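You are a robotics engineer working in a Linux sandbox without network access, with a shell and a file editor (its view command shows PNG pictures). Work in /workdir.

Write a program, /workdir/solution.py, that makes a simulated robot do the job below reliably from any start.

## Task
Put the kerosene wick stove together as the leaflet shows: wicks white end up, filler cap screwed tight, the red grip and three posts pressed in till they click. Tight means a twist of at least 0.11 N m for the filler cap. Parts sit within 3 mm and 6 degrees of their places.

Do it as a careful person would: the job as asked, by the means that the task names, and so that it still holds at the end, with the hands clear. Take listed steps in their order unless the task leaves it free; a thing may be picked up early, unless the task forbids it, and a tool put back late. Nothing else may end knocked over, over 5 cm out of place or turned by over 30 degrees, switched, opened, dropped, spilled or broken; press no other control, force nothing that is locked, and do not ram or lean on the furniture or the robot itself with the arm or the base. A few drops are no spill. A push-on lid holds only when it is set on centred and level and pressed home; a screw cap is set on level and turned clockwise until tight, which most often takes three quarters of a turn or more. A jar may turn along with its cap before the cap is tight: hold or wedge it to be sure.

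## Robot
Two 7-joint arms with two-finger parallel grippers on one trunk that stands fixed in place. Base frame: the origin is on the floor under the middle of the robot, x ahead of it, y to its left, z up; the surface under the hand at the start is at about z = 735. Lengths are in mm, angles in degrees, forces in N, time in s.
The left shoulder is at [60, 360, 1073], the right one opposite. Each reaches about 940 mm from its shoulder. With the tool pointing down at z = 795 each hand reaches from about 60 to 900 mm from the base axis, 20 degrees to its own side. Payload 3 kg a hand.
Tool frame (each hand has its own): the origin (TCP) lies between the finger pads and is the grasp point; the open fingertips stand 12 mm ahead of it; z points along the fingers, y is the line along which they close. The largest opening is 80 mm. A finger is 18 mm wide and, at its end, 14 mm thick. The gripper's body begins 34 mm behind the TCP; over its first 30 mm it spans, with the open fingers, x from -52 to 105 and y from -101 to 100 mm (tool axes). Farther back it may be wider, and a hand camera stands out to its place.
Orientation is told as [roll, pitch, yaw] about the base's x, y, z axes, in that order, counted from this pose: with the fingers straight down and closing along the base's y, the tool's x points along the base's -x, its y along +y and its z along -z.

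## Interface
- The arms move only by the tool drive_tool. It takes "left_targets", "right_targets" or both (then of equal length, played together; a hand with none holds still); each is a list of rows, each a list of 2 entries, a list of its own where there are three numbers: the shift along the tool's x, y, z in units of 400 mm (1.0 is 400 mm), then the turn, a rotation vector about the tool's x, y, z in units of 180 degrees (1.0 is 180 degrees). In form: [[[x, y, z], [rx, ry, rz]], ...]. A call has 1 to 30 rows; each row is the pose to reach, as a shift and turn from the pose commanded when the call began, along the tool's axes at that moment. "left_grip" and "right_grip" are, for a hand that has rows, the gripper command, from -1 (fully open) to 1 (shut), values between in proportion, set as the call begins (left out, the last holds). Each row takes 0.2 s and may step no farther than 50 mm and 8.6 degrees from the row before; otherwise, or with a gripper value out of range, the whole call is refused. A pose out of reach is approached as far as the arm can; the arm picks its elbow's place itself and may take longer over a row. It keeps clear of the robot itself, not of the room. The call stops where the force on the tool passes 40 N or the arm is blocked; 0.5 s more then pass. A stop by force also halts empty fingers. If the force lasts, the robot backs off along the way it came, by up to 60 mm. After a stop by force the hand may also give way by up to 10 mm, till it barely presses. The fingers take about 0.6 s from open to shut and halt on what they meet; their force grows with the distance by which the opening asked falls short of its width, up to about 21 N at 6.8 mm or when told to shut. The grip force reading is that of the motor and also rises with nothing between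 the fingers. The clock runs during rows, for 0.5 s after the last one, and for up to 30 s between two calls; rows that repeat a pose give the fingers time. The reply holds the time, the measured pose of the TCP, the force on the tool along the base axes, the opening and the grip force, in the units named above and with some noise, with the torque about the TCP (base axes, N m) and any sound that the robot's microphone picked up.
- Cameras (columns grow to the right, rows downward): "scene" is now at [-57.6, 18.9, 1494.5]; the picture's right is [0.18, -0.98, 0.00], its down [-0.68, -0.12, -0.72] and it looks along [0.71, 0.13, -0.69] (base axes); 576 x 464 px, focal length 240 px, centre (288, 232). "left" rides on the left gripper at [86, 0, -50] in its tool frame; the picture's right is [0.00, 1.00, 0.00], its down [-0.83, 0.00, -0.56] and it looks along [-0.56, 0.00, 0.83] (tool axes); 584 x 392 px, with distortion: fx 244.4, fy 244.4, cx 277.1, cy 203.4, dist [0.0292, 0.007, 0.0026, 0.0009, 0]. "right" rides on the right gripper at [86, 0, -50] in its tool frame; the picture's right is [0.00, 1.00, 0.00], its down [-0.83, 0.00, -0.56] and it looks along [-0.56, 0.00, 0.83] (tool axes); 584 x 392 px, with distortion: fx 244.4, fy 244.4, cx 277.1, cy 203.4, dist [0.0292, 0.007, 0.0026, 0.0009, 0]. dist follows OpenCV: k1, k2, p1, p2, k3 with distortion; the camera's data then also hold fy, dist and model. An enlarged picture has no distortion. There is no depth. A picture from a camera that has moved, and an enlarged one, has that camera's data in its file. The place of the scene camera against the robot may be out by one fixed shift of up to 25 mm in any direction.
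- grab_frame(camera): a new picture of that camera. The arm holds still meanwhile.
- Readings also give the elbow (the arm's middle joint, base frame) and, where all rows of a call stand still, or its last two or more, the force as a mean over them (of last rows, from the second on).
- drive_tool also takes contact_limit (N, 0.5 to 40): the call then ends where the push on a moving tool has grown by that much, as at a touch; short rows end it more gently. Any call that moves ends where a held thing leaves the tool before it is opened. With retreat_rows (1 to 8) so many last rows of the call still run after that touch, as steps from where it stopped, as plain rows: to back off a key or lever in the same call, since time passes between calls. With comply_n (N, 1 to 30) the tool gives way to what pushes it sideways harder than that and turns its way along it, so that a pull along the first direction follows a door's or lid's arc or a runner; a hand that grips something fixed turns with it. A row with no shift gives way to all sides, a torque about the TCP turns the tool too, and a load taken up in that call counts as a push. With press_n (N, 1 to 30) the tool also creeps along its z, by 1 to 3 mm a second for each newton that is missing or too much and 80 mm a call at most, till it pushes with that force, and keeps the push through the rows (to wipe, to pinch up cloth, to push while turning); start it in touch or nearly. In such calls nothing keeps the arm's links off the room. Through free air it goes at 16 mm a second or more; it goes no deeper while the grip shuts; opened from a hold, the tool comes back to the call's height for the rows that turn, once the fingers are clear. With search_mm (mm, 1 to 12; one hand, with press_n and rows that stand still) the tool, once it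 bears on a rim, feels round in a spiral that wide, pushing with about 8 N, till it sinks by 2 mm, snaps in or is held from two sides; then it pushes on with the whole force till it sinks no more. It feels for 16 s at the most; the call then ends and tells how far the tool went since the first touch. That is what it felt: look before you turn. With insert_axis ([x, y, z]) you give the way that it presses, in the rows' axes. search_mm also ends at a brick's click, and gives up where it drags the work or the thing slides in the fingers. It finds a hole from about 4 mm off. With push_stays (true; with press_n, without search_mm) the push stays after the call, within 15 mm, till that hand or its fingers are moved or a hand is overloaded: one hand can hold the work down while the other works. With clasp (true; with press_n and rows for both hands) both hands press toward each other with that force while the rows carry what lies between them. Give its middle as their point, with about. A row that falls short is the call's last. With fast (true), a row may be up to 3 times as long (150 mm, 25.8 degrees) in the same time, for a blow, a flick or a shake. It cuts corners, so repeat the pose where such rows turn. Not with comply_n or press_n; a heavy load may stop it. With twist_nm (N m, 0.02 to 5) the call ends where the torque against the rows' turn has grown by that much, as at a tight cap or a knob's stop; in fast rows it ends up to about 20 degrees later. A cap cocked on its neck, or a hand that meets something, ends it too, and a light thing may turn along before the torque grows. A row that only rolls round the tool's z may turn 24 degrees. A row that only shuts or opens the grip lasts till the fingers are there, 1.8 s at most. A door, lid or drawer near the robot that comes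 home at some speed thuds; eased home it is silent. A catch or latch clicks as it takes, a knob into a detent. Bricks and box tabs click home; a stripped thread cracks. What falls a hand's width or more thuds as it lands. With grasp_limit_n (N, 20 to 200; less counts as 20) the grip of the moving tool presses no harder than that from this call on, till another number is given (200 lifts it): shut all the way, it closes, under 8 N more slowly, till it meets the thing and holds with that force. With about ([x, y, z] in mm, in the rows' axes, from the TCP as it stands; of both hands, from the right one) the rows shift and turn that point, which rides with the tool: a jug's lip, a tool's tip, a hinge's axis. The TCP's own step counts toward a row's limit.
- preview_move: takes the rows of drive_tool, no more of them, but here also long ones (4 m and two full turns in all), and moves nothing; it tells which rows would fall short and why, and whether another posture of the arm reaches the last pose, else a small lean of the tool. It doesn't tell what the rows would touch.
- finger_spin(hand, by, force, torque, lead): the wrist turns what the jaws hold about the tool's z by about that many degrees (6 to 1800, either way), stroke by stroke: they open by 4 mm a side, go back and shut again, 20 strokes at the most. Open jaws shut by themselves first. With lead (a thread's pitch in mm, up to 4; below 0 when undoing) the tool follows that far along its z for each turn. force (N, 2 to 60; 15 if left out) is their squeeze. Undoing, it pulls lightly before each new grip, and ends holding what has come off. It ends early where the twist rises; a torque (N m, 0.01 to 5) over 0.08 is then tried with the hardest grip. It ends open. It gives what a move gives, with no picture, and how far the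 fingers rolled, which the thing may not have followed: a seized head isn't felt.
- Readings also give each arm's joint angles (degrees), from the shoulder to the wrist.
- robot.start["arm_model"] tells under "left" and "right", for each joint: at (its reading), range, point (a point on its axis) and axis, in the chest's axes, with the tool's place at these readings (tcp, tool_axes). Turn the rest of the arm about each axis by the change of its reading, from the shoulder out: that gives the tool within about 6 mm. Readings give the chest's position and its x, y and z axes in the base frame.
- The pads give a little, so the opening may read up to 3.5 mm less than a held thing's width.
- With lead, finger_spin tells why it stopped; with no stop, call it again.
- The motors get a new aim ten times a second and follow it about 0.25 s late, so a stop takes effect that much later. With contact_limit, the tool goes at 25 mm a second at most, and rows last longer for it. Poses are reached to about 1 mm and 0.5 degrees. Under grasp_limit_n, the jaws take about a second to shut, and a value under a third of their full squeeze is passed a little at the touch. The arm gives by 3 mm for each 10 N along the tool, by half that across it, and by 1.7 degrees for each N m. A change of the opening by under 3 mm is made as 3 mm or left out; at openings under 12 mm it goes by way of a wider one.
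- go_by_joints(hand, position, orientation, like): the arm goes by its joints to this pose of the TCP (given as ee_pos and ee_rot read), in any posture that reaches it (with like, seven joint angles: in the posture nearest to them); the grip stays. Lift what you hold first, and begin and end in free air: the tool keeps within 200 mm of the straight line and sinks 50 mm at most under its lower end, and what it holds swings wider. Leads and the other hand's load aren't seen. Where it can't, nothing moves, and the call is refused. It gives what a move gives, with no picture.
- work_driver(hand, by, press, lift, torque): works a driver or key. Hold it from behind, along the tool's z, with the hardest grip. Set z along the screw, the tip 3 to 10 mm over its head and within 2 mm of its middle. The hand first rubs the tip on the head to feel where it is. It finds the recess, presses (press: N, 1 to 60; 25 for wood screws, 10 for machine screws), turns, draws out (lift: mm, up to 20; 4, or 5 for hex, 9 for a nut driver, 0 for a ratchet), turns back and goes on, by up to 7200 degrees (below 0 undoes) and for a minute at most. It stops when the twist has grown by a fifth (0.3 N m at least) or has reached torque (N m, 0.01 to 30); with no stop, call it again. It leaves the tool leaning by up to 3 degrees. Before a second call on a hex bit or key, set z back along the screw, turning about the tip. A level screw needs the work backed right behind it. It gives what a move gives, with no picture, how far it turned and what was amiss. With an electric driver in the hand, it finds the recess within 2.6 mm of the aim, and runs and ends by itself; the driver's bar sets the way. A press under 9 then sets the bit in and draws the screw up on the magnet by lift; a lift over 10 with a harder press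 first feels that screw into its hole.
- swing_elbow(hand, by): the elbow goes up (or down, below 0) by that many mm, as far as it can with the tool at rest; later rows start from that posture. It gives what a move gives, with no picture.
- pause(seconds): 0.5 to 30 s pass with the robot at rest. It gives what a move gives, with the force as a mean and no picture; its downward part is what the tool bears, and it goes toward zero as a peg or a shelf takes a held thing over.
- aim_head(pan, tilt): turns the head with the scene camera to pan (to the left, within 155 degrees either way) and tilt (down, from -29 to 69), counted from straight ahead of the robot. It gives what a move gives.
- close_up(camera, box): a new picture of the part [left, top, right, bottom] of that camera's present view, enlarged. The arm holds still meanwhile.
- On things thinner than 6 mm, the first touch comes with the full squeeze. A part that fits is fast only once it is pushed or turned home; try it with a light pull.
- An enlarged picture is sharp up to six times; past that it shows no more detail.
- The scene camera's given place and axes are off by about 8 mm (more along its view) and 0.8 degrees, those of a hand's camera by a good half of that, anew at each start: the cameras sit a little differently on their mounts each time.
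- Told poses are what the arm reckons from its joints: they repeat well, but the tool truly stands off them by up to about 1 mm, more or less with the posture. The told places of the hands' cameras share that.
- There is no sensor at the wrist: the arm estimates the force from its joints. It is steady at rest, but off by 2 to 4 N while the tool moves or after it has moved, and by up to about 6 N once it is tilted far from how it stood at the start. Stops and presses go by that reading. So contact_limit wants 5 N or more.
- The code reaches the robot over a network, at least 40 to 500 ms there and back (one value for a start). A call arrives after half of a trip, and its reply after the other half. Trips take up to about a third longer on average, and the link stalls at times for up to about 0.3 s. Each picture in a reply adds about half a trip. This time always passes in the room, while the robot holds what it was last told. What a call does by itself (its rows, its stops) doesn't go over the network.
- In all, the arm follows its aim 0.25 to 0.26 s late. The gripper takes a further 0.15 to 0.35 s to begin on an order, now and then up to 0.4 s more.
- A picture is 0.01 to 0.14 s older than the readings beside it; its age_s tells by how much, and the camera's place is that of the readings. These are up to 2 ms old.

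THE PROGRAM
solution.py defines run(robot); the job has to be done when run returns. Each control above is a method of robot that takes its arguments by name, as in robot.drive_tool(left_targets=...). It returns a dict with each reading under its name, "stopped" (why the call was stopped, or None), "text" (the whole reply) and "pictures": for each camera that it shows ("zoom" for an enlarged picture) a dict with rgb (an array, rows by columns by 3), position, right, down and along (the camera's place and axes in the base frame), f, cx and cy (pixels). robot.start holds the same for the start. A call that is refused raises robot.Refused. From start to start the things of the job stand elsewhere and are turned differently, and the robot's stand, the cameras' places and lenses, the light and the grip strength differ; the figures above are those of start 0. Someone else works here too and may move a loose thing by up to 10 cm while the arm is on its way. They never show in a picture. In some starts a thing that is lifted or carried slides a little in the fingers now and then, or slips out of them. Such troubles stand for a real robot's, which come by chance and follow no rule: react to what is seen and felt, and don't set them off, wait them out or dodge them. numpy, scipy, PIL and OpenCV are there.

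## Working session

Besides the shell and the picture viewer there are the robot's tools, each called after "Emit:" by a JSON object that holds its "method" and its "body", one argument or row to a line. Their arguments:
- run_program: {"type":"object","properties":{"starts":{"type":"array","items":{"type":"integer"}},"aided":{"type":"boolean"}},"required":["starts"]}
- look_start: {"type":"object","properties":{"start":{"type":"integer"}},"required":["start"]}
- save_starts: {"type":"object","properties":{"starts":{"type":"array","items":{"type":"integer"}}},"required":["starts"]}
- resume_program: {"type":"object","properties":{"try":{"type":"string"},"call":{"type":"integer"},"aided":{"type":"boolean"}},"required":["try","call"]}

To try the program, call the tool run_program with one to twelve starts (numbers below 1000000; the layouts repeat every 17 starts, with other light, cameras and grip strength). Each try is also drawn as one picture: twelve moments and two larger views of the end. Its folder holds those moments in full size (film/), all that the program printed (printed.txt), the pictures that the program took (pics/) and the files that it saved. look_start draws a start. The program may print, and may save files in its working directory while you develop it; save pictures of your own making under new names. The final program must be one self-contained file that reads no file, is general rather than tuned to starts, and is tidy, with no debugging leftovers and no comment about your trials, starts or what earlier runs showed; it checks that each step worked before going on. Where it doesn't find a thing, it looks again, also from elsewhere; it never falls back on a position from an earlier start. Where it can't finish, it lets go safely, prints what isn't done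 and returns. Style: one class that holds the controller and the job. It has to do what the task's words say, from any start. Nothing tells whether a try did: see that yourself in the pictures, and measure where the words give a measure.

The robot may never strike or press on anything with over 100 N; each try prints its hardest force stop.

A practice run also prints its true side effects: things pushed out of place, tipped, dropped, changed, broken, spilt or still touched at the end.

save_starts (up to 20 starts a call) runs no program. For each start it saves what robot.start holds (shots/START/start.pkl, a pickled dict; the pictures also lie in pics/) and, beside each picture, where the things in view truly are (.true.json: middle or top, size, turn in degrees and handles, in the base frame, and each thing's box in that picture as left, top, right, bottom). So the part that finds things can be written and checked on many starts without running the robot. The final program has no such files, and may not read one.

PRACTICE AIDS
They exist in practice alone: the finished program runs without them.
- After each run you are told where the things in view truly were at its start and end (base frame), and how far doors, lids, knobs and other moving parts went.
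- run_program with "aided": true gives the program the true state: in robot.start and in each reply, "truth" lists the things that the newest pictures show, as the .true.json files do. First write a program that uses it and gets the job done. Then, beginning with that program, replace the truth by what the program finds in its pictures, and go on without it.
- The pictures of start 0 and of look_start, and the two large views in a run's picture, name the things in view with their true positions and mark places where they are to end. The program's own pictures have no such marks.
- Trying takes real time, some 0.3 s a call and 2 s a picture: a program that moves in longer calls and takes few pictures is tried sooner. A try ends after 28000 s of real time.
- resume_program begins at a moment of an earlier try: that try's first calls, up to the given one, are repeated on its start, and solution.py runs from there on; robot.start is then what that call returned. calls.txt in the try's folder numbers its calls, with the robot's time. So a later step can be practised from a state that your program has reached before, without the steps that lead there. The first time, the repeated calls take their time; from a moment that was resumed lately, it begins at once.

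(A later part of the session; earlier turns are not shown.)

```bash
cd /workdir; cat src/c_vision.py
```

```text
# --------------------------------------------------------------------------------- vision

def outline(edges, eyes):
    """For each eye (in the thing's frame): edge points, their tangents, and which face the eye."""
    centres, radii, faces = edges[:, :3], edges[:, 3], edges[:, 6]
    x, y, z = np.moveaxis(eyes[:, None, :].astype(np.float32) - centres, -1, 0)
    away = np.hypot(x, y) + 1e-6
    cos = np.minimum(np.abs(radii) / away, 1)
    sin = np.sqrt(1 - cos * cos) * np.sign(radii)
    side = faces == 0
    wx = np.where(side, (cos * x - sin * y) / away, edges[:, 4])
    wy = np.where(side, (cos * y + sin * x) / away, edges[:, 5])
    points = centres + np.stack([wx, wy, 0 * wx], -1) * np.abs(radii)[:, None]
    tangents = np.stack([-wy * ~side, wx * ~side, side + 0 * wx], -1)
    flank = (wx * x + wy * y > radii) & (faces != 2)
    return points, tangents, np.where(side, cos < 0.5, flank | (z * faces > 0))


def blocked(tubes, points, eye):
    """Which points the tubes hide from the eye; all in the same frame."""
    start, ray = points - tubes[:, None, :3], eye - points + 1e-6
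    height, radius, bore = tubes.T[3:, :, None]
    ends = np.clip([(z - start[..., 2]) / ray[:, 2] for z in (0.2, height - 0.2)], 0, 1)
    first, last, start, ray = ends.min(0), ends.max(0), start[..., :2], ray[:, :2]
    nearest = np.clip(-np.sum(start * ray, -1) / np.sum(ray * ray, -1), first, last)
    radii = length(start + np.stack([nearest, first, last])[..., None] * ray)
    return ((last > first) & (radii[0] < radius - 0.2) & (radii.max(0) > bore + 0.2)).any(0)


def pixels(view, points):
    """Where points, given in the camera's frame, show in its picture."""
    return points[..., :2] / np.maximum(points[..., 2:], 1) * view.focal + view.centre


def sample(image, places):
    """Values of an image at places (any shape x 2); zero outside of it."""
    flat = places.reshape(-1, 2).astype(np.float32)
    rows = np.pad(flat, ((0, -len(flat) % 1024 or 1024), (0, 0))).reshape(-1, 1024, 2)
    values = cv2.remap(image, rows, None, cv2.INTER_LINEAR).reshape(-1, *image.shape[2:])
    return values[:len(flat)].reshape(places.shape[:-1] + image.shape[2:])


def in_sight(view, points, others=()):
    """Where points of the room show in a view, and which of them nothing hides."""
    local = carry(inverse(view.camera), points)
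    places = pixels(view, local)
    shown = sample(view.range, places) > np.abs(local[..., 2])
    for other in others:
        frame = inverse(other.pose)
        local, eye = carry(frame, points[shown]), spot(frame @ view.camera)
        bounds = np.array([[0, 0, -1, other.form.height + 2, other.form.radius + 1, -1]])
        hidden = blocked(bounds, local, eye)
        if hidden.any():
            hidden[hidden] = blocked(other.form.tubes, local[hidden], eye)
            shown[shown] = ~hidden
    return places, shown


def hide(view, things):
    """The same view, with its range of sight ending just before the things."""
    local = carry(inverse(view.camera), skin_of(things))
    places = np.round(pixels(view, local)).astype(int)
    inside = np.all((places >= 0) & (places < view.range.shape[::-1]), 1) & (local[:, 2] > 0)
    depth = np.full_like(view.range, np.inf)
    np.minimum.at(depth, tuple(places[inside].T[::-1]), local[inside, 2].astype(np.float32) - 1)
    depth = np.minimum(view.range, cv2.erode(depth, np.ones((3, 3))))
    return SimpleNamespace(**{**vars(view), "range": depth})


def visible_edges(thing, view, others):
    """The thing's edge points in sight, where they show, and their directions in the picture."""
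    eye = spot(inverse(thing.pose) @ view.camera)
    points, tangents, facing = (a[0] for a in outline(thing.form.edges, eye[None]))
    points, tangents = points[facing], tangents[facing]
    places, shown = in_sight(view, carry(thing.pose, points), others)
    points, places = points[shown], places[shown]
    ahead = pixels(view, carry(inverse(view.camera) @ thing.pose, points + 0.1 * tangents[shown]))
    return points, places, unit(ahead - places)


def edge_field(image):
    """Per pixel, the doubled direction of the edge there; its length goes from 0 to 1."""
    gx, gy = (cv2.Sobel(image, -1, *d) / 8 for d in ((1, 0), (0, 1)))
    xx, yy, xy = ((a * b).mean(2) for a, b in ((gx, gx), (gy, gy), (gx, gy)))
    strongest = cv2.dilate(xx + yy, np.ones((5, 5)))
    return np.dstack([yy - xx, -2 * xy]) / (strongest + 2.5 ** 2)[..., None]


def agreement(values, x, y):
    """How well values of the edge field agree with edges in the directions x, y."""
    return (values[..., 0] * (x * x - y * y) + values[..., 1] * 2 * x * y) / (x * x + y * y + 1e-9)


def edge_share(form, poses, views, blur, most=None):
    """For each pose, the share of the form's edges that the views show within blur (mm)."""
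    edges = form.edges[::len(form.edges) // most + 1] if most else form.edges
    sums, counts = np.zeros((2, len(poses)))
    for view in views:
        frame = inverse(view.camera).astype(np.float32)
        middles = carry(frame, spot(poses) + axis_of(poses) * form.height / 2)
        inside = np.flatnonzero(sample(view.range, pixels(view, middles)))
        if not len(inside):
            continue
        sigma = np.clip(blur * view.focal / np.median(middles[inside, 2]), 0.3, 8)
        field = np.dstack([cv2.GaussianBlur(view.field, (0, 0), sigma), view.range])
        for some in np.array_split(inside, len(inside) * len(edges) // 50000 + 1):
            local = frame @ poses[some].astype(np.float32)
            eyes = -np.einsum("nij,ni->nj", local[:, :3, :3], spot(local))
            points, tangents, facing = outline(edges, eyes)
            points, tangents = carry(local, points), tangents @ local[:, :3, :3].swapaxes(1, 2)
            ways = tangents[..., :2] * points[..., 2:] - points[..., :2] * tangents[..., 2:]
            values = sample(field, pixels(view, points))
            weights = facing & (values[..., 2] > np.abs(points[..., 2]))
            sums[some] += np.sum(agreement(values, ways[..., 0], ways[..., 1]) * weights, 1)
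            counts[some] += np.sum(weights, 1)
    return sums / (counts + 0.5 * len(edges))


def colour_share(colour, points, views, others=(), unseen=0.0):
    """For each group of points (groups x points x 3), the share that the views show in a colour."""
    sums, counts = np.zeros((2,) + points.shape[:2])
    for view in views:
        places, shown = in_sight(view, points, others)
        red, green, blue = (sample(view.image, places[shown]) + 4).T
        warm, yellow = np.log(red / green), np.log(green / blue)
        grey = ramp(np.abs(warm) + np.abs(yellow), 0.38, 0.26)
        sums[shown] += {"red": ramp(warm, 0.4, 0.6), "grey": grey,
                        "brass": ramp(yellow, 0.45, 0.62) * ramp(warm, 0.7, 0.55),
                        "white": grey * ramp(green / view.brightness, 0.8, 1.1)}[colour]
        counts += shown
    return (sums.sum(1) + unseen / 2) / (counts.sum(1) + 1 / 2)


def paint_share(form, poses, views, others=()):
    """For each pose, how far the views show the form's colours where they belong (0 to 1)."""
    shares = np.ones(len(poses))
    for colour, points in form.paint.items():
        shares *= ramp(colour_share(colour, carry(poses, points), views, others, 0.5), 0.1, 0.45)
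    return shares


def evidence(thing, views, others=(), slack=0.7):
    """How well the views show a thing within slack (mm) of its pose, from 0 to 1, and how many
    whole outlines of it they should show."""
    values = [np.zeros(0)]
    for view in views:
        _, places, along = visible_edges(thing, view, [*others, thing])
        reach = slack * view.focal / length(middle(thing) - spot(view.camera))
        across = np.multiply.outer(spread(-reach, reach, 0.6), along[:, ::-1] * (1, -1))
        values.append(agreement(sample(view.field, places + across), *along.T).max(0))
    values = np.concatenate(values)
    paint = paint_share(thing.form, thing.pose[None], views, others)[0]
    return values.sum() / max(len(values), 1) * paint, len(values) / len(thing.form.edges)


def belief(thing, views, slack=0.8):
    share, seen = evidence(thing, views, (), slack)
    if thing.form.marks:
        share += 0.2 * evidence(make(thing.kind, thing.pose, thing.form.marks), views, [thing])[0]
    return share * seen / (seen + 0.4)


def match(thing, view, others, reach):
    """Finds the picture's edges within reach (mm) of the thing's own.

    Gives the edge points in the thing's frame, their normals in the picture, where the edges lie
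    along those, and how strong they are.
    """
    points, places, along = visible_edges(thing, view, [*others, thing])
    normals = along[:, ::-1] * (1, -1)
    depths = carry(inverse(view.camera) @ thing.pose, points)[:, 2]
    span = np.maximum(reach * view.focal / depths, 1.5)
    widest = int(span.max(initial=0) + 2)
    steps = spread(-widest, widest, 0.5)
    lines = places[:, None] + steps[:, None] * normals[:, None]
    profile = sum(sample(view.image, lines + k * along[:, None]) for k in (-1.5, 0, 1.5)) / 3
    slope = length(profile[:, 2:] - profile[:, :-2]) / 3 ** 0.5
    left, peak, right, steps = slope[:, :-2], slope[:, 1:-1], slope[:, 2:], steps[2:-2]
    strength = peak ** 2 / (peak ** 2 + 5.0 ** 2) * ((peak >= left) & (peak > right))
    strength *= np.abs(steps) <= span[:, None]
    best = np.argmax(strength * np.sqrt(peak) * np.exp(-(steps / span[:, None]) ** 2), 1)
    left, peak, right, strength = (a[np.arange(len(best)), best]
                                   for a in (left, peak, right, strength))
    rest = np.clip(0.25 * (right - left) / (2 * peak - left - right + 1e-6), -0.25, 0.25)
    return SimpleNamespace(points=points, normals=normals, strength=strength,
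                           edges=np.sum(places * normals, 1) + steps[best] + rest)


def misfit(found, thing, view):
    """How far (mm) the matched edges lie off, and how that changes with a small motion of the
    thing and of the camera, each in its own frame."""
    local = inverse(view.camera) @ thing.pose
    points = carry(local, found.points)
    errors = np.sum(pixels(view, points) * found.normals, 1) - found.edges
    pull = np.c_[found.normals, -np.sum(found.normals * points[:, :2], 1) / points[:, 2]]
    own = pull @ local[:3, :3]
    return (errors * points[:, 2] / view.focal,
            np.c_[own, np.radians(np.cross(found.points, own))],
            -np.c_[pull, np.radians(np.cross(points, pull))])


def doubt(thing, shifts, turns, axes=None):
    """The weight of what is known of a pose, given how far it may shift along and turn about the
    axes of another pose, or else about its middle along the room's axes."""
    to_axes = inverse(motion(middle(thing)) if axes is None else axes) @ thing.pose
    rotation = to_axes[:3, :3]
    lever = np.radians(np.cross(spot(to_axes), rotation.T).T)
    rows = np.block([[rotation, lever], [np.zeros((3, 3)), rotation]]) / np.r_[shifts, turns][:, None]
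    return rows.T @ rows + np.diag([0, 0, 0, 0, 0, 0 if thing.form.period else 1e4])


def standing(thing, shift):
    return doubt(thing, (shift, shift, 0.01), (0.01, 0.01, 10))


def adjust(things, doubts, views, others, reaches, mounts=None, first=None):
    """Moves the things, and the cameras on their mounts if given, till the edges agree.

    Each round matches edges within one of the reaches; first may give the matches to begin with.
    """
    hands, count = sorted({view.hand for view in views}) if mounts else [], len(things)
    known = block_diag(*doubts, *[np.diag(np.repeat([5.0, 0.5], 3) ** -2)] * len(hands))
    total = np.concatenate([np.zeros(6 * count)]
                           + [np.r_[spot(mounts[h]), rotation_of(mounts[h])] for h in hands])
    for reach in reaches:
        matches = first or [(i, view, match(thing, view, others, reach))
                            for i, thing in enumerate(things) for view in views]
        for scale in (50, 5, 1, 0.4) if first else (0.4 * reach,) * 3:
            matrix, vector = known.copy(), known @ total
            for i, view, found in (m for m in matches if len(m[2].points)):
                errors, by_thing, by_camera = misfit(found, things[i], view)
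                blocks = [i] + [count + k for k, hand in enumerate(hands) if hand == view.hand]
                columns = np.add.outer(6 * np.array(blocks), np.arange(6)).ravel()
                slopes = np.c_[by_thing, by_camera][:, :len(columns)]
                weighted = slopes.T * found.strength / (1 + (errors / scale) ** 2) / 0.7 ** 2
                matrix[np.ix_(columns, columns)] += weighted @ slopes
                vector[columns] += weighted @ errors
            steps = -np.linalg.solve(matrix, vector).reshape(-1, 6)
            total += steps.ravel()
            for thing, step in zip(things, steps):
                thing.pose = thing.pose @ motion(step[:3], step[3:])
            for hand, step in zip(hands, steps[count:]):
                mounts[hand] = mounts[hand] @ motion(step[:3], step[3:])
            for view in views if mounts else ():
                view.camera = view.told @ mounts[view.hand]
        first = None


def locate(kind, pose, view, stages):
    """Finds an upright thing near a pose in the view of a camera that isn't calibrated yet.

    Each stage searches a span with a step, at some turns.
    """
    thing = make(kind, pose)
    for span, step, yaws in [*stages, (2, 0.7, range(-2, 3))]:
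        x, y, yaw = grid(spread(-span, span, step), spread(-span, span, step), yaws).T
        poses = motion(np.c_[x, y, 0 * x]) @ thing.pose @ turn(Z, yaw)
        scores = edge_share(thing.form, poses, [view], step / 2.5) * (1 - np.hypot(x, y) / 1000)
        thing.pose = poses[np.argmax(scores)]
    adjust([thing], [doubt(thing, (5, 5, 5), (1, 1, 2))], [view], [], (2, 1.2, 0.8))
    share, seen = evidence(thing, [view])
    return thing if share > 0.4 and seen > 0.3 else None


def guesses(form, ground, tilt, views, count):
    """The likeliest poses of a thing that has this tilt and rests over one of the ground's points."""
    leaning = turn(Y, tilt) @ rise(-form.height / 2)
    middles = ground.points - carry(leaning, form.hull)[:, 2].min() * Z
    if form.paint:
        colour, points = list(form.paint.items())[0 if tilt else -1]
        centred = tilt and not form.period
        probes = middles[:, None] + (0 if centred else carry(leaning, points))
        shares = colour_share(colour, probes, views)
        likeliest = np.argsort(-shares)[:600 if tilt and colour != "grey" else 4000]
        middles = middles[likeliest[shares[likeliest] > 0.15]]
    turned = turn(Z, np.arange(0, 360 if tilt % 180 else (form.period or 0) % 360 or 1, 15)) @ leaning
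    poses = (motion(middles)[:, None] @ turned).reshape(-1, 4, 4)
    for most, keep in ((14, 30000), (24 + int(form.radius), 3000)):
        if len(poses) > keep or keep == 3000:
            scores = edge_share(form, poses, views, 1.2 + form.radius / 40, most)
            best = np.argsort(-scores)[:keep]
            poses, scores = poses[best], scores[best]
    points = carry(poses, form.hull[::len(form.hull) // 60])
    buried = np.mean(points[..., 2] < ground.tops[cells(points)] - 28, 1) > 0.08 + 3 / form.radius
    poses = poses[np.argsort(-scores * paint_share(form, poses, views) * ~buried)]
    features = np.c_[spot(poses @ rise(form.height / 2)), 15 * axis_of(poses)]
    return poses[apart(features, 8 + form.radius / 5, count)]


def rested(form, poses, ground):
    """The poses lifted out of the bench, or let down onto what is under them."""
    sunk, afloat = -headroom(ground.bench, poses, form.hull), headroom(ground.tops, poses, form.hull)
    return rise(np.maximum(sunk, 0) - np.maximum(afloat, 0)) @ poses


def polish(form, poses, leaning, ground, views, random):
    """Improves each pose by trying smaller and smaller changes, and tells how good it then is.

    Only the leaning ones may change their tilt.
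    """
    def best(trials, blur, most=None):
        flat = rested(form, trials.reshape(-1, 4, 4), ground)
        scores = edge_share(form, flat, views, blur, most) * paint_share(form, flat, views)
        chosen = scores.reshape(len(trials), -1).argmax(1) + trials.shape[1] * np.arange(len(trials))
        return flat[chosen], scores[chosen]

    size = (len(poses), 40)
    for scale in (2.5, 2.0, 1.6, 1.2, 0.9, 0.6):
        if form.period and scale >= 2:
            poses, _ = best(poses[:, None] @ turn(Z, np.arange(0, form.period, 2)), 0.6 * scale)
        steps = random.normal(0, scale, size + (6,)) * (random.random(size + (6,)) < 0.6)
        steps[:, 0] = steps[~leaning, :, 2:5] = 0
        pivots = motion(spot(poses[:, None] @ rise(form.height * random.integers(0, 2, size))))
        turns = np.degrees(steps[..., 3:] * 2 / np.hypot(form.height, 2 * form.radius))
        changes = pivots @ motion(steps[..., :3], turns) @ inverse(pivots)
        poses, scores = best(changes @ poses[:, None], 0.6 * scale, 100)
    return poses, scores


def candidates(model, ground, tilts, views, count, random):
    """Well matched copies of a thing of which there are so many, the most believable first.

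    At a tilt that is no multiple of 90 degrees the thing leans on something, at any angle.
    """
    form, found = model.form, []
    starts = [(pose, leans) for tilt in tilts
              for pose in guesses(form, ground, tilt, views, count + (6 if tilt else 20))
              for leans in ([False, True] if tilt == 0 else [tilt % 90 != 0])]
    if not starts or not views:
        return []
    poses, leaning = (np.array(column) for column in zip(*starts))
    poses, scores = polish(form, poses, leaning, ground, views, random)
    over = rise(form.height) @ turn(X, 180)
    for k in np.argsort(-scores)[:4 * count + 6]:
        for pose in [poses[k], poses[k] @ over] if abs(poses[k, 2, 2]) < 0.9 else [poses[k]]:
            thing, give = make(model.kind, pose, form), 8 if leaning[k] else 0.1
            if scores[k] > 0.6 * scores.max() and belief(thing, views, 1.5) > 0.25:
                adjust([thing], [doubt(thing, (3, 3, give / 10), (give, give, 8))], views, [], (1.5, 1))
                unlikely = 0.04 * leaning[k] + 0.1 * (axis_of(thing.pose)[2] < -0.9)
                thing.belief = belief(thing, views) - unlikely
                found.append(thing)
    return sorted(found, key=lambda thing: -thing.belief)
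```

```bash
cd /workdir; cat src/d_plan.py
```

```text
# ------------------------------------------------------------------------------- planning

SHOULDERS = {"left": np.array([60.0, 360, 1073]), "right": np.array([60.0, -360, 1073])}
MID_ROLL = {"left": -45, "right": 45}
REACH = 702  # from the shoulder to the wrist
DOWN = turn(Y, 180)
MAP_CORNER, MAP_SIZE = np.array([380, -800]), (820, 1700)
BODY = np.vstack([
    box((-21, -101, -42), (21, 101, -34), 8), box((-25, -102, -107), (25, 102, -44), 11),
    box((-33, -33, -107), (33, 33, -85), 11), box((-53, -17, -82), (-28, 17, -40), 9),
    box((74, -15, -77), (106, 15, -42), 9), box((25, -7, -94), (80, 7, -64), 11),
    *(polar(49, spread(0, 360, 15), z) for z in spread(-200, -107, 16))])

# Width between the pads, place of the grip seen from above, and the heights that the pads may take.
HOLDS = {
    "red grip": (24, 0 * X, 0, 18.6), "filler cap": (29, 0 * X, 0, 16.8),
    "wick": (11.6, 0 * X, 0, 36), "narrow sleeve": (51.6, 0 * X, 0, 84),
    "wide sleeve": (3, 50.3 * Y, 0, 90), "drum": (3.5, 63.7 * Y, 0, 108),
    "spreader": (15.5, 0 * X, 9.5, 27), "post": (14, 0 * X, 0, 120.8),
    "pan support": (6, -46 * X, 3, 22.5), "neck": (18.8, 0 * X, 0, 13.2),
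}


def finger(opening, side):
    """Points on the tip and on the root of a finger, in the tool's frame."""
    tip, root = box((-9, 0, -5.3), (9, 14, 12.3), 3.6), box((-11, 0, -34), (11, 14, -5.3), 5)
    root[:, 1] += 6 + 6 * ramp(root[:, 2], -5.3, -22) - 6 * ramp(root[:, 2], -12, -5.3)
    return [(points + opening / 2 * Y) * (1, side, 1) for points in (tip, root)]


@cache
def fingers(opening):
    return np.vstack(finger(opening, 1) + finger(opening, -1))


def cells(points):
    found = np.clip(points[..., :2] - MAP_CORNER + 0.5, 0, np.subtract(MAP_SIZE, 1)).astype(int)
    return found[..., 0], found[..., 1]


def room_of(things):
    """Height maps of the things, a cell to a millimetre, by the margin that they keep."""
    heights, points = np.full(MAP_SIZE, TABLE, np.float32), skin_of(things).astype(np.float32)
    np.maximum.at(heights, cells(points), points[:, 2])
    shapes = {1: cv2.MORPH_RECT, 4: cv2.MORPH_ELLIPSE, 9: cv2.MORPH_ELLIPSE, 50: cv2.MORPH_RECT}
    return {margin: cv2.dilate(heights, cv2.getStructuringElement(kind, (2 * margin + 1,) * 2))
            for margin, kind in shapes.items()}


def ground_of(things, centre, halves, step):
    """What a part may rest on: height maps, and points at each such height round a centre."""
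    places = centre[:2] + grid(*(spread(-half, half, step) for half in halves))
    tops, near = room_of(things)[1], np.ones((21, 21))
    bench = np.minimum(tops, BOARD)
    levels = np.stack([cv2.erode(bench, near), cv2.dilate(bench, near), tops])[:, *cells(places)]
    keep = np.r_[[levels[0] > 0], np.diff(levels, axis=0) > 5] & (levels < 900)
    points = np.vstack([np.c_[places, level][mask] for level, mask in zip(levels, keep)])
    return SimpleNamespace(points=points, tops=tops, bench=cv2.erode(bench, near[:7, :7]))


def headroom(heights, poses, points):
    """For each pose, how far its points stay above a height map."""
    points = carry(poses.astype(np.float32), points.astype(np.float32))
    return (points[..., 2] - heights[cells(points)]).min(-1)


def flange(hand, poses):
    """From the shoulder to where the tool's axis meets the wrist."""
    return spot(poses) - 207 * axis_of(poses) - SHOULDERS[hand]


def wrist(hand, poses):
    end, axis = flange(hand, poses), axis_of(poses)
    return end - 88 * unit(end - axis * np.sum(end * axis, -1, keepdims=True))


def roll(hand, poses):
    """How far the wrist's last joint stands from the middle of its range, roughly."""
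    level = motion(rotation=swing(axis_of(poses), -Z)) @ poses
    return wrap(bearing(-level[..., :3, 0]) - bearing(flange(hand, poses)) - MID_ROLL[hand])


def arm_headroom(room, hand, poses):
    joint = wrist(hand, poses)
    points = SHOULDERS[hand] + np.stack([flange(hand, poses), joint, 0.85 * joint, 0.7 * joint])
    return (points[..., 2] - room[50][cells(points)]).min(0) - 65


def safe_height(room, hand, poses, opening, load):
    """The heights at which the tool, its load and the arm clear everything with a good margin."""
    gaps = headroom(room[9], poses, np.vstack([fingers(opening), BODY, load]))
    return spot(poses)[..., 2] + 12 - np.minimum(gaps, arm_headroom(room, hand, poses))


def sweep(hand, start, goal, shares, floor=0):
    """Poses on the way between two others: not below the floor, and within the wrist's range."""
    ends = np.array([start, goal])
    yaws = roll(hand, ends) + bearing(flange(hand, ends)) + MID_ROLL[hand]
    mix = np.c_[1 - shares, shares]
    poses = motion(mix @ spot(ends), mix @ swing(-Z, axis_of(ends))) @ turn(Z, mix @ yaws) @ DOWN
    poses[:, 2, 3] = np.maximum(poses[:, 2, 3], floor)
    joint = wrist(hand, poses)
    beyond = np.maximum(length(joint) - max(REACH, length(wrist(hand, ends)).max()) - 3, 0)
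    return motion(-beyond[:, None] * unit(joint * (1, 1, 0))) @ poses


def paced(way, step=42):
    """Rows along a way (a function from shares to poses) that start and end gently."""
    for count in range(2, 200):
        poses = way((1 - np.cos(np.linspace(0, np.pi, count))) / 2)
        moves = inverse(poses[:-1]) @ poses[1:]
        if length(spot(moves)).max() <= step and length(rotation_of(moves)).max() <= 8:
            break
    return poses[1:]


def line(start, goal, shares):
    shift, turning = spot(goal) - spot(start), rotation_of(inverse(start) @ goal)
    return motion(np.outer(shares, shift)) @ start @ motion(rotation=np.outer(shares, turning))


def tool_costs(room, hand, poses, opening, budget=np.inf, slack=False):
    """How awkward each pose of the tool is; infinite if it is out of reach or touches something."""
    stretch, rolled = length(wrist(hand, poses)), np.abs(roll(hand, poses))
    costs = ((angle(axis_of(poses), -Z) / 22) ** 2 + 6 * ramp(stretch, 640, REACH) ** 2
             + 3 * ramp(rolled, 90, 150) ** 2)
    costs[(stretch > REACH + 5 * slack) | (rolled > 150 + 8 * slack)
          | (arm_headroom(room, hand, poses) < -5 * slack)] = np.inf
    for margin, points, least, weight in (
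            (1, fingers(opening), 1 - slack, np.inf), (1 if slack else 4, BODY, 2, np.inf),
            (4, fingers(opening), 3, 3), (9, BODY, 8, 3)):
        left = np.flatnonzero(costs < budget)
        lack = ramp(headroom(room[margin], poses[left], points), least, least - 3)
        costs[left[lack > 0]] += weight * lack[lack > 0]
    return costs


@cache
def grasps_for(kind):
    """Poses of the tool in a part's frame that give a good hold, the best first."""
    width, place, low, high = HOLDS[kind]
    tilt, depth, aside, flip = grid(np.arange(-70, 71, 5.0), (-5, -2, 1, 4, 8, 12, 17),
                                    (0, 4, 8), (0, 180) if place.any() else (0,)).T
    offsets = np.c_[aside * np.sign(tilt), 0 * tilt, high - depth]
    poses = motion(place) @ turn(Z, flip) @ motion(offsets, np.outer(tilt, Y)) @ DOWN
    touched = carry(inverse(poses), place + np.outer(np.arange(low, high, 0.5), Z))
    contact = 0.5 * np.sum((np.abs(touched[..., 0]) < 8.5) & (np.abs(touched[..., 2] - 3.5) < 8.8), 1)
    costs = 6 * ramp(contact, 15, 5) ** 2 + aside / 4 + np.abs(depth - 4) / 40
    part, opening = make(kind, motion((750, 0, 900))), width + 12
    room = room_of([part])
    good = ((contact >= 6) & ((aside == 0) | (np.abs(tilt) >= 25) & ~place.any())
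            & (headroom(room[1], part.pose @ poses, fingers(opening)) > 1)
            & (headroom(room[4], part.pose @ poses, BODY) > 3))
    least = costs + (tilt / 22) ** 2
    return [SimpleNamespace(pose=poses[k], cost=costs[k], least=least[k], opening=opening)
            for k in np.argsort(least) if good[k]]


def fastening_grasps(kind):
    """Ways to hold the cap for screwing, to hold a post for pressing, or to push on the grip."""
    if kind == "post":
        return [grasp for grasp in grasps_for(kind) if angle(axis_of(grasp.pose), -Z) < 21]
    above, tilts = (9.7, [0]) if kind == "filler cap" else (23, [0, 5, -5, 10, -10, 15, -15])
    return [SimpleNamespace(pose=rise(above) @ turn(Y, tilt) @ DOWN @ rise(-12.3), cost=0,
                            least=(tilt / 22) ** 2, opening=HOLDS[kind][0] + 12) for tilt in tilts]


def spun(form, pose):
    """The poses of a part that look the same, as far as their y axis is about level."""
    if form.period:
        return pose @ turn(Z, np.arange(0, 360, form.period))
    poses = pose @ turn(Z, bearing(pose[2, :2]) + np.arange(0, 360, 10))
    return poses[np.abs(poses[:, 2, 1]) < 0.26]


def cheapest(room, hands, grasps, sources, targets, shunned, extra=0.0, budget=60.0):
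    """The best way to take a part from one of the source poses to one of the target poses.

    Without sources, the part is in the hand already. Poses of the tool near shunned ones cost more.
    """
    def costs_of(hand, poses, opening, limit):
        costs = tool_costs(room, hand, poses, opening, limit)
        for other_hand, pose, penalty in shunned:
            near = length(spot(poses) - spot(pose)) < 15
            alike = np.einsum("nij,ij->n", poses[:, :3, :3], pose[:3, :3]) > 2.95
            costs[near & alike & (hand == other_hand)] += penalty
        return costs

    best = None
    for grasp, hand in ((grasp, hand) for grasp in grasps for hand in hands):
        if grasp.least >= budget:
            break
        puts, picks = targets @ grasp.pose, None if sources is None else sources @ grasp.pose
        costs = np.zeros((1, 1)) + grasp.cost
        if picks is not None:
            costs = costs + costs_of(hand, picks, grasp.opening, budget - grasp.least)[:, None]
            if costs.min() >= budget:
                continue
            costs = costs + np.abs(roll(hand, picks)[:, None] - roll(hand, puts)) / 200
        costs = costs + extra + costs_of(hand, puts, grasp.opening, budget - costs.min())
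        source, target = np.unravel_index(np.argmin(costs), costs.shape)
        if costs[source, target] < budget:
            budget = costs[source, target]
            best = SimpleNamespace(
                hand=hand, grasp=grasp, cost=budget, source=source, target=targets[target],
                pick=None if picks is None else picks[source], put=puts[target])
    return best


def free_spots(room, form, origin, count=10):
    """Places on the board with room for a part, the most open and the handiest first."""
    space = cv2.distanceTransform(np.uint8(np.abs(room[1] - BOARD) < 0.5), cv2.DIST_L2, 5)
    space = np.minimum(space - 0.7 * form.radius, cv2.distanceTransform(
        np.uint8(room[1] < BOARD + 0.5), cv2.DIST_L2, 5) - form.radius)[::5, ::5]
    places = np.argwhere(space > 10) * 5 + MAP_CORNER
    far = [np.maximum(length(places - shoulder[:2]) - 750, 0) for shoulder in SHOULDERS.values()]
    costs = (0.4 * np.minimum(*far) + 0.1 * np.maximum(*far) + 0.02 * length(places - origin[:2])
             - np.minimum(space[space > 10], 35))
    places = places[np.argsort(costs)]
    places = places[apart(places, 45, count)]
    return motion(np.c_[places, np.full(len(places), BOARD)])
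```

```bash
cd /workdir; sed -n 1,430p src/e_robot.py
```

```text
# -------------------------------------------------------------------------------- the job

PARKED = {"left": motion((430, 500, 1050)) @ DOWN, "right": motion((430, -480, 1050)) @ DOWN}
FASTENED = ("red grip", "filler cap", "post")

# The tilts to search a thing in, one group after the other, and the belief that a find needs.
# Only a find of the first group is trusted from afar.
SEARCHES = {
    "red grip": [([0], 0.56), ([0, 45, 90, 180], 0.3)],
    "filler cap": [([0], 0.44), ([0, 45, 90, 180], 0.3)],
    "spreader": [([0], 0.42), ([0, 35, 145, 180], 0.3)],
    "wick": [([0], 0.37), ([0, 20, 45, 70, 90], 0.26)],
    "post": [([0], 0.35), ([0], 0.28), ([45, 80, 90], 0.4)],
    "pan support": [([0], 0.35), ([0], 0.28), ([180], 0.35)],
    "tank": [([0], 0.35)], "any": [([0], 0.38), ([0, 12], 0.3), ([90], 0.5)],
}


class StoveBuilder:
    """Drives the arms and does the job. A step that goes wrong raises RuntimeError."""

    def __init__(self, robot):
        self.robot, self.reply, self.heard = robot, robot.start, ""
        self.random = np.random.default_rng(0)
        self.lenses, self.mounts = {}, {}
        for self.hand in ("right", "left"):
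            self.lenses[self.hand] = self.view_of(robot.start["pictures"][self.hand])
            self.lenses[self.hand].place = inverse(self.tool()) @ self.lenses[self.hand].told
            self.mounts[self.hand] = np.eye(4)
        self.stove = self.goal = self.held = None
        self.fixtures, self.loose, self.fitted, self.shunned = [], [], [], []
        self.lost = [make(kind, None) for kind, seats in SEATS.items() for _ in seats]
        self.seats = {kind: list(seats) for kind, seats in SEATS.items()}

    # ---- moving

    def call(self, control, **arguments):
        self.reply = {**self.reply, **getattr(self.robot, control)(**arguments)}
        self.heard += self.reply["text"]

    def reading(self, name):
        return np.array(self.reply[f"{self.hand}_{name}"], float)

    def tool(self):
        rotation = Rotation.from_euler("xyz", self.reading("ee_rot"), degrees=True)
        return motion(self.reading("ee_pos"), rotation.as_rotvec(degrees=True)) @ DOWN

    def rows(self, poses):
        steps = inverse(self.tool()) @ poses
        turns = rotation_of(steps)
        for before, this in zip(turns, turns[1:]):
            if length(this - before) > 180:
                this -= 360 * unit(this)
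        rows = np.stack([spot(steps) / 400, turns / 180], 1)
        return {f"{self.hand}_targets": rows.tolist()}

    def drive(self, poses, opening=None, **options):
        """Runs the working hand through the poses, or till it is stopped."""
        if opening is not None:
            options[f"{self.hand}_grip"] = float(np.clip(1 - opening / 40, -1, 1))
        while len(poses):
            turned = length(rotation_of(inverse(self.tool()) @ poses[:30]))
            count = int(np.cumprod(turned < 160).sum())
            self.call("drive_tool", **self.rows(poses[:count]), **options)
            if self.held and not self.holds(self.held.kind):
                part, self.held = self.held, None
                part.pose = self.tool() @ part.in_hand
                self.lose(part)
                raise RuntimeError(f"the {part.kind} slipped out of the fingers")
            if self.reply["stopped"] or length(spot(self.tool()) - spot(poses[count - 1])) > 7:
                return
            poses = poses[count:]

    def travel(self, poses, opening=None):
        """Drives through free air and makes sure of the arrival."""
        self.drive(poses, opening)
        for _ in range(3):
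            miss = inverse(self.tool()) @ poses[-1]
            if self.reply["stopped"] or length(spot(miss)) > 25 or length(rotation_of(miss)) > 15:
                break
            if length(spot(miss)) < 3 and length(rotation_of(miss)) < 1.5:
                return
            self.call("pause", seconds=0.5)
            self.drive(paced(partial(line, self.tool(), poses[-1])))
        self.shunned.append((self.hand, poses[-1], 5))
        raise RuntimeError(self.reply["stopped"] or f"the {self.hand} arm fell short")

    def set_fingers(self, opening):
        self.drive(self.tool()[None], opening)

    def holds(self, kind):
        width = HOLDS[kind][0]
        return max(width - 4.5, 0.45 * width) < self.reading("opening") < width + 3

    def load(self):
        return carry(self.held.in_hand, self.held.form.hull) if self.held else np.zeros((0, 3))

    def above(self, room, pose, opening, least=0):
        """The pose raised till the hand is clear of all around it, and by the least given."""
        height = safe_height(room, self.hand, pose[None], opening, self.load())[0]
        return rise(max(height - spot(pose)[2], least)) @ pose

    def glide(self, room, goal, opening=None):
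        """Goes up, across and down to the goal, no higher than the room asks for."""
        start, widths = self.tool(), {int(self.reading("opening")), int(opening or 0)} - {0}
        way = sweep(self.hand, start, goal, np.linspace(0, 1, 120))
        floor = max(safe_height(room, self.hand, way, w, self.load()).max() for w in widths or [0])
        across = partial(sweep, self.hand, start, goal, floor=floor)
        first, last = across(np.array([0.0, 1.0]))
        if spot(first)[2] > spot(start)[2] + 3:
            self.travel(paced(partial(line, start, first), 25))
        self.travel(np.concatenate([paced(across), paced(partial(line, last, goal))]), opening)

    def lower(self, goal):
        """Goes straight down to the goal or a touch; tells how far above the goal that ended."""
        top = rise(spot(self.tool())[2] - spot(goal)[2]) @ goal
        miss = inverse(self.tool()) @ top
        if length(spot(miss)) > 2 or length(rotation_of(miss)) > 1:
            self.travel(paced(partial(line, self.tool(), top)))
        for _ in range(2):
            gap = spot(self.tool())[2] - spot(goal)[2]
            heights = np.r_[np.arange(0, 18, 3), np.arange(18, 400, 10)]
            self.drive(rise(heights[heights < max(gap - 2, 1)][::-1]) @ goal, contact_limit=7)
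            gap = spot(self.tool())[2] - spot(goal)[2]
            if gap < 4 or self.reading("ft_force")[2] > 5:
                break
        return gap

    def press(self, force, **options):
        down = -self.tool()[2, :3]
        self.drive(np.array([self.tool()] * 8), press_n=force, insert_axis=down.tolist(), **options)

    def use(self, hand):
        """Makes this the working hand, with the other one out of its way."""
        if hand != self.hand:
            self.park()
            self.hand = hand

    def park(self):
        if length(spot(self.tool()) - spot(PARKED[self.hand])) > 10:
            self.glide(self.room(), PARKED[self.hand])

    # ---- seeing

    def things(self):
        return [thing for thing in [self.stove, *self.fixtures, *self.loose]
                if thing and not among(thing, self.lost)]

    def room(self, without=(), plus=()):
        """The height maps of what is known. A lost part might stand anywhere."""
        room = room_of([thing for thing in self.things() if not among(thing, without)] + [*plus])
        if self.lost:
            tallest = BOARD + max(thing.form.height for thing in self.lost)
            room = {margin: np.maximum(heights, tallest) for margin, heights in room.items()}
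        return room

    def lose(self, thing):
        self.loose = [part for part in self.loose if part is not thing]
        self.lost.append(thing)

    def view_of(self, picture):
        axes = Rotation.from_matrix(np.c_[picture["right"], picture["down"], picture["along"]])
        image = cv2.GaussianBlur(np.asarray(picture["rgb"], np.float32), (0, 0), 0.7)
        return SimpleNamespace(
            hand=self.hand, told=motion(picture["position"], axes.as_rotvec(degrees=True)),
            focal=float(picture["f"]), centre=np.float32([picture["cx"], picture["cy"]]) - 0.5,
            image=image, field=edge_field(image), brightness=np.median(image[..., 1]),
            range=np.pad(np.full(np.subtract(image.shape[:2], 6), 1500, np.float32), 3))

    def picture(self, target=None, half=None):
        """A view from the working hand: all of it, or a half width (mm) round a target."""
        lens, tool = self.lenses[self.hand], self.tool()
        size = np.array(lens.range.shape[::-1]) / 2
        centre, halves = size, size - 0.5
        if half:
            local = carry(inverse(tool @ lens.place), target[None])[0]
            halves = halves * min(half * lens.focal / local[2] / size[0], 1)
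            centre = np.clip(pixels(lens, local), halves + 0.1, 2 * size - halves - 0.1)
        self.call("close_up", camera=self.hand, box=np.r_[centre - halves, centre + halves].tolist())
        view = self.view_of(self.reply["pictures"]["zoom"])
        view.camera = view.told @ self.mounts[self.hand]
        for points in (part for side in (1, -1) for part in finger(self.reading("opening"), side)):
            local = carry(inverse(view.camera) @ self.tool(), points)
            corners = cv2.convexHull(np.round(pixels(view, local)).astype(np.int32))
            cv2.fillConvexPoly(view.range, corners, float(local[:, 2].min()))
            cv2.polylines(view.range, [corners], True, float(local[:, 2].min()), 7)
        return view

    def look(self, target, heading, slant, distance, half=None):
        """Pictures a target from about that distance, looking that way, that far off the vertical.

        Gives a list of one view, or of none if the hand can't get to any such place.
        """
        room, opening = self.room(), self.reading("opening") if self.held else 80
        yaw, pitch, off, scale = grid(range(0, 360, 10), range(-30, 31, 10), (-8, 4, 16),
                                      (0.85, 1, 1.2)).T
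        poses = turn(Z, yaw) @ turn(Y, pitch) @ DOWN
        cameras = poses @ self.lenses[self.hand].place
        sights = axis_of(cameras @ turn(X, off))
        poses = motion(target - sights * (distance * scale)[:, None] - spot(cameras)) @ poses
        costs = (angle(sights, polar(np.tan(np.radians(slant)), heading, -1)) + np.abs(pitch) / 5
                 + np.abs(off - 4) / 5 + 40 * np.abs(scale - 1))
        fit = ((length(wrist(self.hand, poses)) < REACH - 8) & (np.abs(roll(self.hand, poses)) < 145)
               & (angle(axis_of(poses), flange(self.hand, poses)) > 30))
        poses = poses[fit][np.argsort(costs[fit])[:200]]
        poses = poses[safe_height(room, self.hand, poses, int(opening), self.load())
                      < spot(poses)[:, 2]]
        for pose in poses[:12:3]:
            if self.in_reach([pose]):
                self.glide(room, pose, None if self.held else opening)
                view = self.picture(target, half)
                if self.held:
                    self.held.pose = self.tool() @ self.held.in_hand
                return [hide(view, [self.held]) if self.held else view]
        return []

    def in_reach(self, stops):
        """Asks the robot whether the working hand can pass through these poses in turn."""
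        stops = [self.tool(), *stops]
        poses = [sweep(self.hand, a, b, np.arange(1, 6) / 5) for a, b in zip(stops, stops[1:])]
        try:
            answer = self.robot.preview_move(**self.rows(np.concatenate(poses)))
        except self.robot.Refused:
            return False
        return "fall short" not in answer["text"]

    def calibrate(self, thing, target, viewpoints):
        """Finds how the working hand's camera truly sits, from views all round a known thing."""
        views, first = [], []
        for view in (view for where in viewpoints for view in self.look(target, *where)):
            if seen := locate(thing.kind, thing.pose, view, [(22, 2, [0])]):
                views.append(view)
                first.append((0, view, match(seen, view, [], 0.8)))
        if len(views) < 3:
            raise RuntimeError(f"the {thing.kind} can't be seen well")
        adjust([thing], [standing(thing, 20)], views, [], (0.8, 1.2, 0.9, 0.8), self.mounts, first)
        return views

    def find_landmark(self, kind, hand, expected, stages):
        """Finds the tank or the racks roughly."""
        self.use(hand)
        for aside, heading in ((0, 0), (120, 0), (-120, 0), (0, 40), (0, -40)):
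            for view in self.look(expected + aside * Y, heading, 30, 400):
                if thing := locate(kind, motion(expected), view, stages):
                    return make(kind, motion([*spot(thing.pose)[:2], BOARD])
                                @ turn(Z, bearing(thing.pose[:, 0])))
        raise RuntimeError(f"the {kind} can't be found")

    def survey(self):
        """Calibrates both cameras and finds all that is on the table."""
        self.hand = "right"
        self.stove = tank = self.find_landmark("tank", "left", np.array([850, 130, BOARD]),
                                               [(250, 4, [0]), (4, 2, range(0, 360, 3))])
        self.fixtures = [make("bench", motion(spot(tank.pose) - 62 * X))]
        views = self.calibrate(tank, spot(tank.pose) + 60 * Z, [
            (0, 35, 340, 170), (0, 35, 210, 150), (-80, 30, 260, 150), (80, 30, 260, 150),
            (-160, 15, 240, 150)])
        views += self.sweep_bench(["left"], 0, 20)
        racks = self.find_landmark("racks", "right", spot(self.fixtures[0].pose) + RACKS,
                                   [(120, 2.5, [0])])
        views += self.calibrate(racks, spot(racks.pose) + (20, 0, 15), [
            (0, 10, 330, 260), (0, 35, 240, 260), (-85, 22, 270, 260), (85, 22, 270, 260),
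            (170, 15, 280, 260)])
        self.fixtures = [racks, make("bench", racks.pose @ motion(-RACKS))]
        for heading, slant, distance in ((50, 35, 340), (70, 40, 220)):
            views += self.look(spot(tank.pose) + 60 * Z, heading, slant, distance, 160)
        views += self.sweep_bench(["right"], 0, 20)
        for reaches in ((2.5, 1.5, 1), (1.5, 1)):
            things = [tank, racks, *self.loose]
            adjust(things, [standing(t, 5) for t in things], views, things, reaches, self.mounts)
            self.fixtures[1].pose = racks.pose @ motion(-RACKS)
            self.recognise(views)
        while self.lost:
            self.find_lost()

    def sweep_bench(self, hands, heading, slant):
        views = []
        for hand in [self.hand] if self.held else hands:
            self.use(hand)
            for y in (360, 200, 40) if hand == "left" else (-90, -240, -390):
                views += self.look(spot(self.fixtures[-1].pose) + (-50, y, 0), heading, slant, 340)
        return views

    def find_lost(self):
        """Looks for a lost thing: closely where it was last seen, then wider, then everywhere."""
        thing, hands = self.lost[0], sorted(SHOULDERS, key=lambda hand: hand != self.hand)
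        attempt, stage = divmod(thing.searches, 3)
        thing.searches += 1
        if attempt > 3:
            raise LookupError(f"the {thing.kind} can't be found")
        if thing.pose is None or stage == 2:
            thing.searches = 3 * attempt + 3
            views = self.sweep_bench(hands, *[(50, 25), (-50, 25), (0, 5), (0, 40)][attempt])
            self.check_loose(views)
            self.recognise(views)
            return
        place, views = np.array([*middle(thing)[:2], BOARD + 15]), []
        if not self.held:
            self.use(min(hands, key=lambda h: length(place - SHOULDERS[h]) - 120 * (h == self.hand)))
        sides = [(-90, 28), (0, 25), (90, 28)] if stage == 0 else [(130, 20), (0, 5), (-130, 20)]
        for heading, slant in sides:
            views += self.look(place, heading + 25 * attempt, slant, 280, 190 + 150 * stage)
        self.check_loose(views)
        self.recognise(views, place, 140 + 100 * stage)

    def recognise(self, views, near=None, span=None):
        """Searches the views for the lost things, within a span of a place or all over the table.

        What seems to lie or lean in a search all over stays lost till it was seen from nearby.
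        """
        views = [hide(view, [t for t in self.things() if t.kind != "bench"]) for view in views]
        centre, halves = spot(self.fixtures[-1].pose) - 20 * X, (215, 560)
        if span:
            centre, halves = near, (span, span)
        wanted = [thing for thing in self.lost if not span or thing.pose is None
                  or length(middle(thing) - near) < span]
        seen = list(self.loose)
        for kind in sorted({thing.kind for thing in wanted}, key=lambda k: -len(SHAPES[k].skin)):
            missing = [thing for thing in wanted if thing.kind == kind]
            form = missing[0].form
            ground = ground_of(self.things(), centre, halves, min(3 + form.radius / 20, 5))
            ground.points = ground.points[ground.points[:, 0] < spot(self.fixtures[-1].pose)[0] + 158]
            for rank, (tilts, least) in enumerate(SEARCHES.get(kind, SEARCHES["any"])):
                count = None
                while missing and len(missing) != count:
                    count = len(missing)
                    for found in candidates(missing[0], ground, tilts, views, count, self.random):
                        if missing and found.belief > least and not any(
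                                overlap(found, other) for other in seen):
                            missing.sort(key=lambda thing: thing.pose is not None
                                         and -length(middle(thing) - middle(found)))
                            upright = angle(axis_of(found.pose), Z) < 1
                            self.restore(missing.pop(), found, span or upright and rank == 0)
                            seen.append(found)
                            views = [hide(view, [found]) for view in views]

    def restore(self, thing, found, sure):
        thing.pose = found.pose
        if sure:
            thing.searches, self.lost = 0, [other for other in self.lost if other is not thing]
            if thing is not self.stove:
                self.loose.append(thing)

    def check_loose(self, views):
        """Notices loose parts that are no longer where they were."""
        for part in self.loose:
            share, seen = evidence(part, views, self.things() + [self.held] * bool(self.held), 2)
            if seen > 0.5 and share < 0.27:
                self.lose(part)

    def refit(self, thing, view):
        """Corrects a thing's pose from a close view and tells the correction."""
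        before, others = thing.pose, self.things() + [self.held] * bool(self.held)
        known = standing(thing, 3) if thing is self.stove else doubt(thing, (2, 2, 0.3), (2, 2, 8))
        adjust([thing], [known], [view], others, (3, 1.5, 0.8))
        share, seen = evidence(thing, [view], others)
        if share < 0.3 or seen < 0.08:
            thing.pose = before
            self.lose(thing)
            raise RuntimeError(f"the {thing.kind} isn't where it was expected")
        return thing.pose @ inverse(before)

    def refit_held(self, view):
        """Finds out how the part sits between the fingers now."""
        part, tool = self.held, self.tool()
        part.pose = tool @ part.in_hand
        known = doubt(part, (0.7, 0.5, 0.7), (0.7, 3, 0.7), tool)
        adjust([part], [known], [view], [], (2.5, 1.2, 0.7))
        part.in_hand = inverse(tool) @ part.pose
        return evidence(part, [view])[0]

    # ---- planning

    def seat_poses(self, kind, stove):
        return np.concatenate([spun(SHAPES[kind], stove @ motion(seat)) for seat in self.seats[kind]])

    def plan(self, room, parts, targets, extra=0.0, budget=60.0):
        """The best move of one of the parts, or of the held one, to one of the target poses."""
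        if self.held:
            grasp = SimpleNamespace(pose=inverse(self.held.in_hand), cost=0, least=0,
                                    opening=HOLDS[self.held.kind][0] + 12)
            move = cheapest(room, [self.hand], [grasp], None, targets, self.shunned, extra, budget)
            owners = parts
        else:
            sources = [spun(part.form, part.pose) for part in parts]
            owners = [part for part, poses in zip(parts, sources) for _ in poses]
            move = cheapest(room, SHOULDERS, grasps_for(parts[0].kind), np.concatenate(sources),
                            targets, self.shunned, extra, budget)
        if move:
            move.part, move.to_seat = owners[move.source], True
        return move

    def plan_aside(self, parts, stove, ghosts=(), budget=60.0):
        """The best move to a free spot from which the part can get to its seat later on."""
        form, kind = parts[0].form, parts[0].kind
        room, seats = self.room(plus=ghosts), self.seat_poses(kind, stove)
        spots = [spun(form, pose) for pose in free_spots(room, form, middle(parts[0]))]
        onward = [cheapest(room, SHOULDERS, grasps_for(kind), poses, seats, [], budget=20)
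                  for poses in spots]
        extra = [(move.cost if move else 40) + rank / 10
                 for rank, move in enumerate(onward) for _ in spots[rank]]
        move = spots and self.plan(self.room(), parts, np.concatenate(spots), np.array(extra), budget)
        if move:
            move.to_seat = False
        return move or None

    def plan_next(self, kind):
        """Plans how to get a part to its seat: at once, by way of a free spot, or after
        moving something else away."""
        room, seats = self.room(), self.seat_poses(kind, self.stove.pose)
        parts = [self.held] if self.held else [part for part in self.loose if part.kind == kind]
        for group in ([part for part in parts if not is_upright(part)], parts):
            if not group:
                continue
            move = self.plan(room, group, seats)
            if not move or move.cost > 11:
                budget = move.cost - 8 if move else 39
                move = self.plan_aside(group, self.stove.pose, budget=budget) or move
            if move:
                return move
        others = [part for part in self.loose if part.kind != kind and not self.held]
        for other in sorted(others, key=lambda other: min(gap_between(other, p) for p in parts))[:4]:
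            ghosts = [make("drum", part.pose) for part in parts]
            if move := self.plan_aside([other], self.stove.pose, ghosts):
                return move
        raise RuntimeError(f"there is no way to get the {kind} to its place")

    def checked(self, planner):
```

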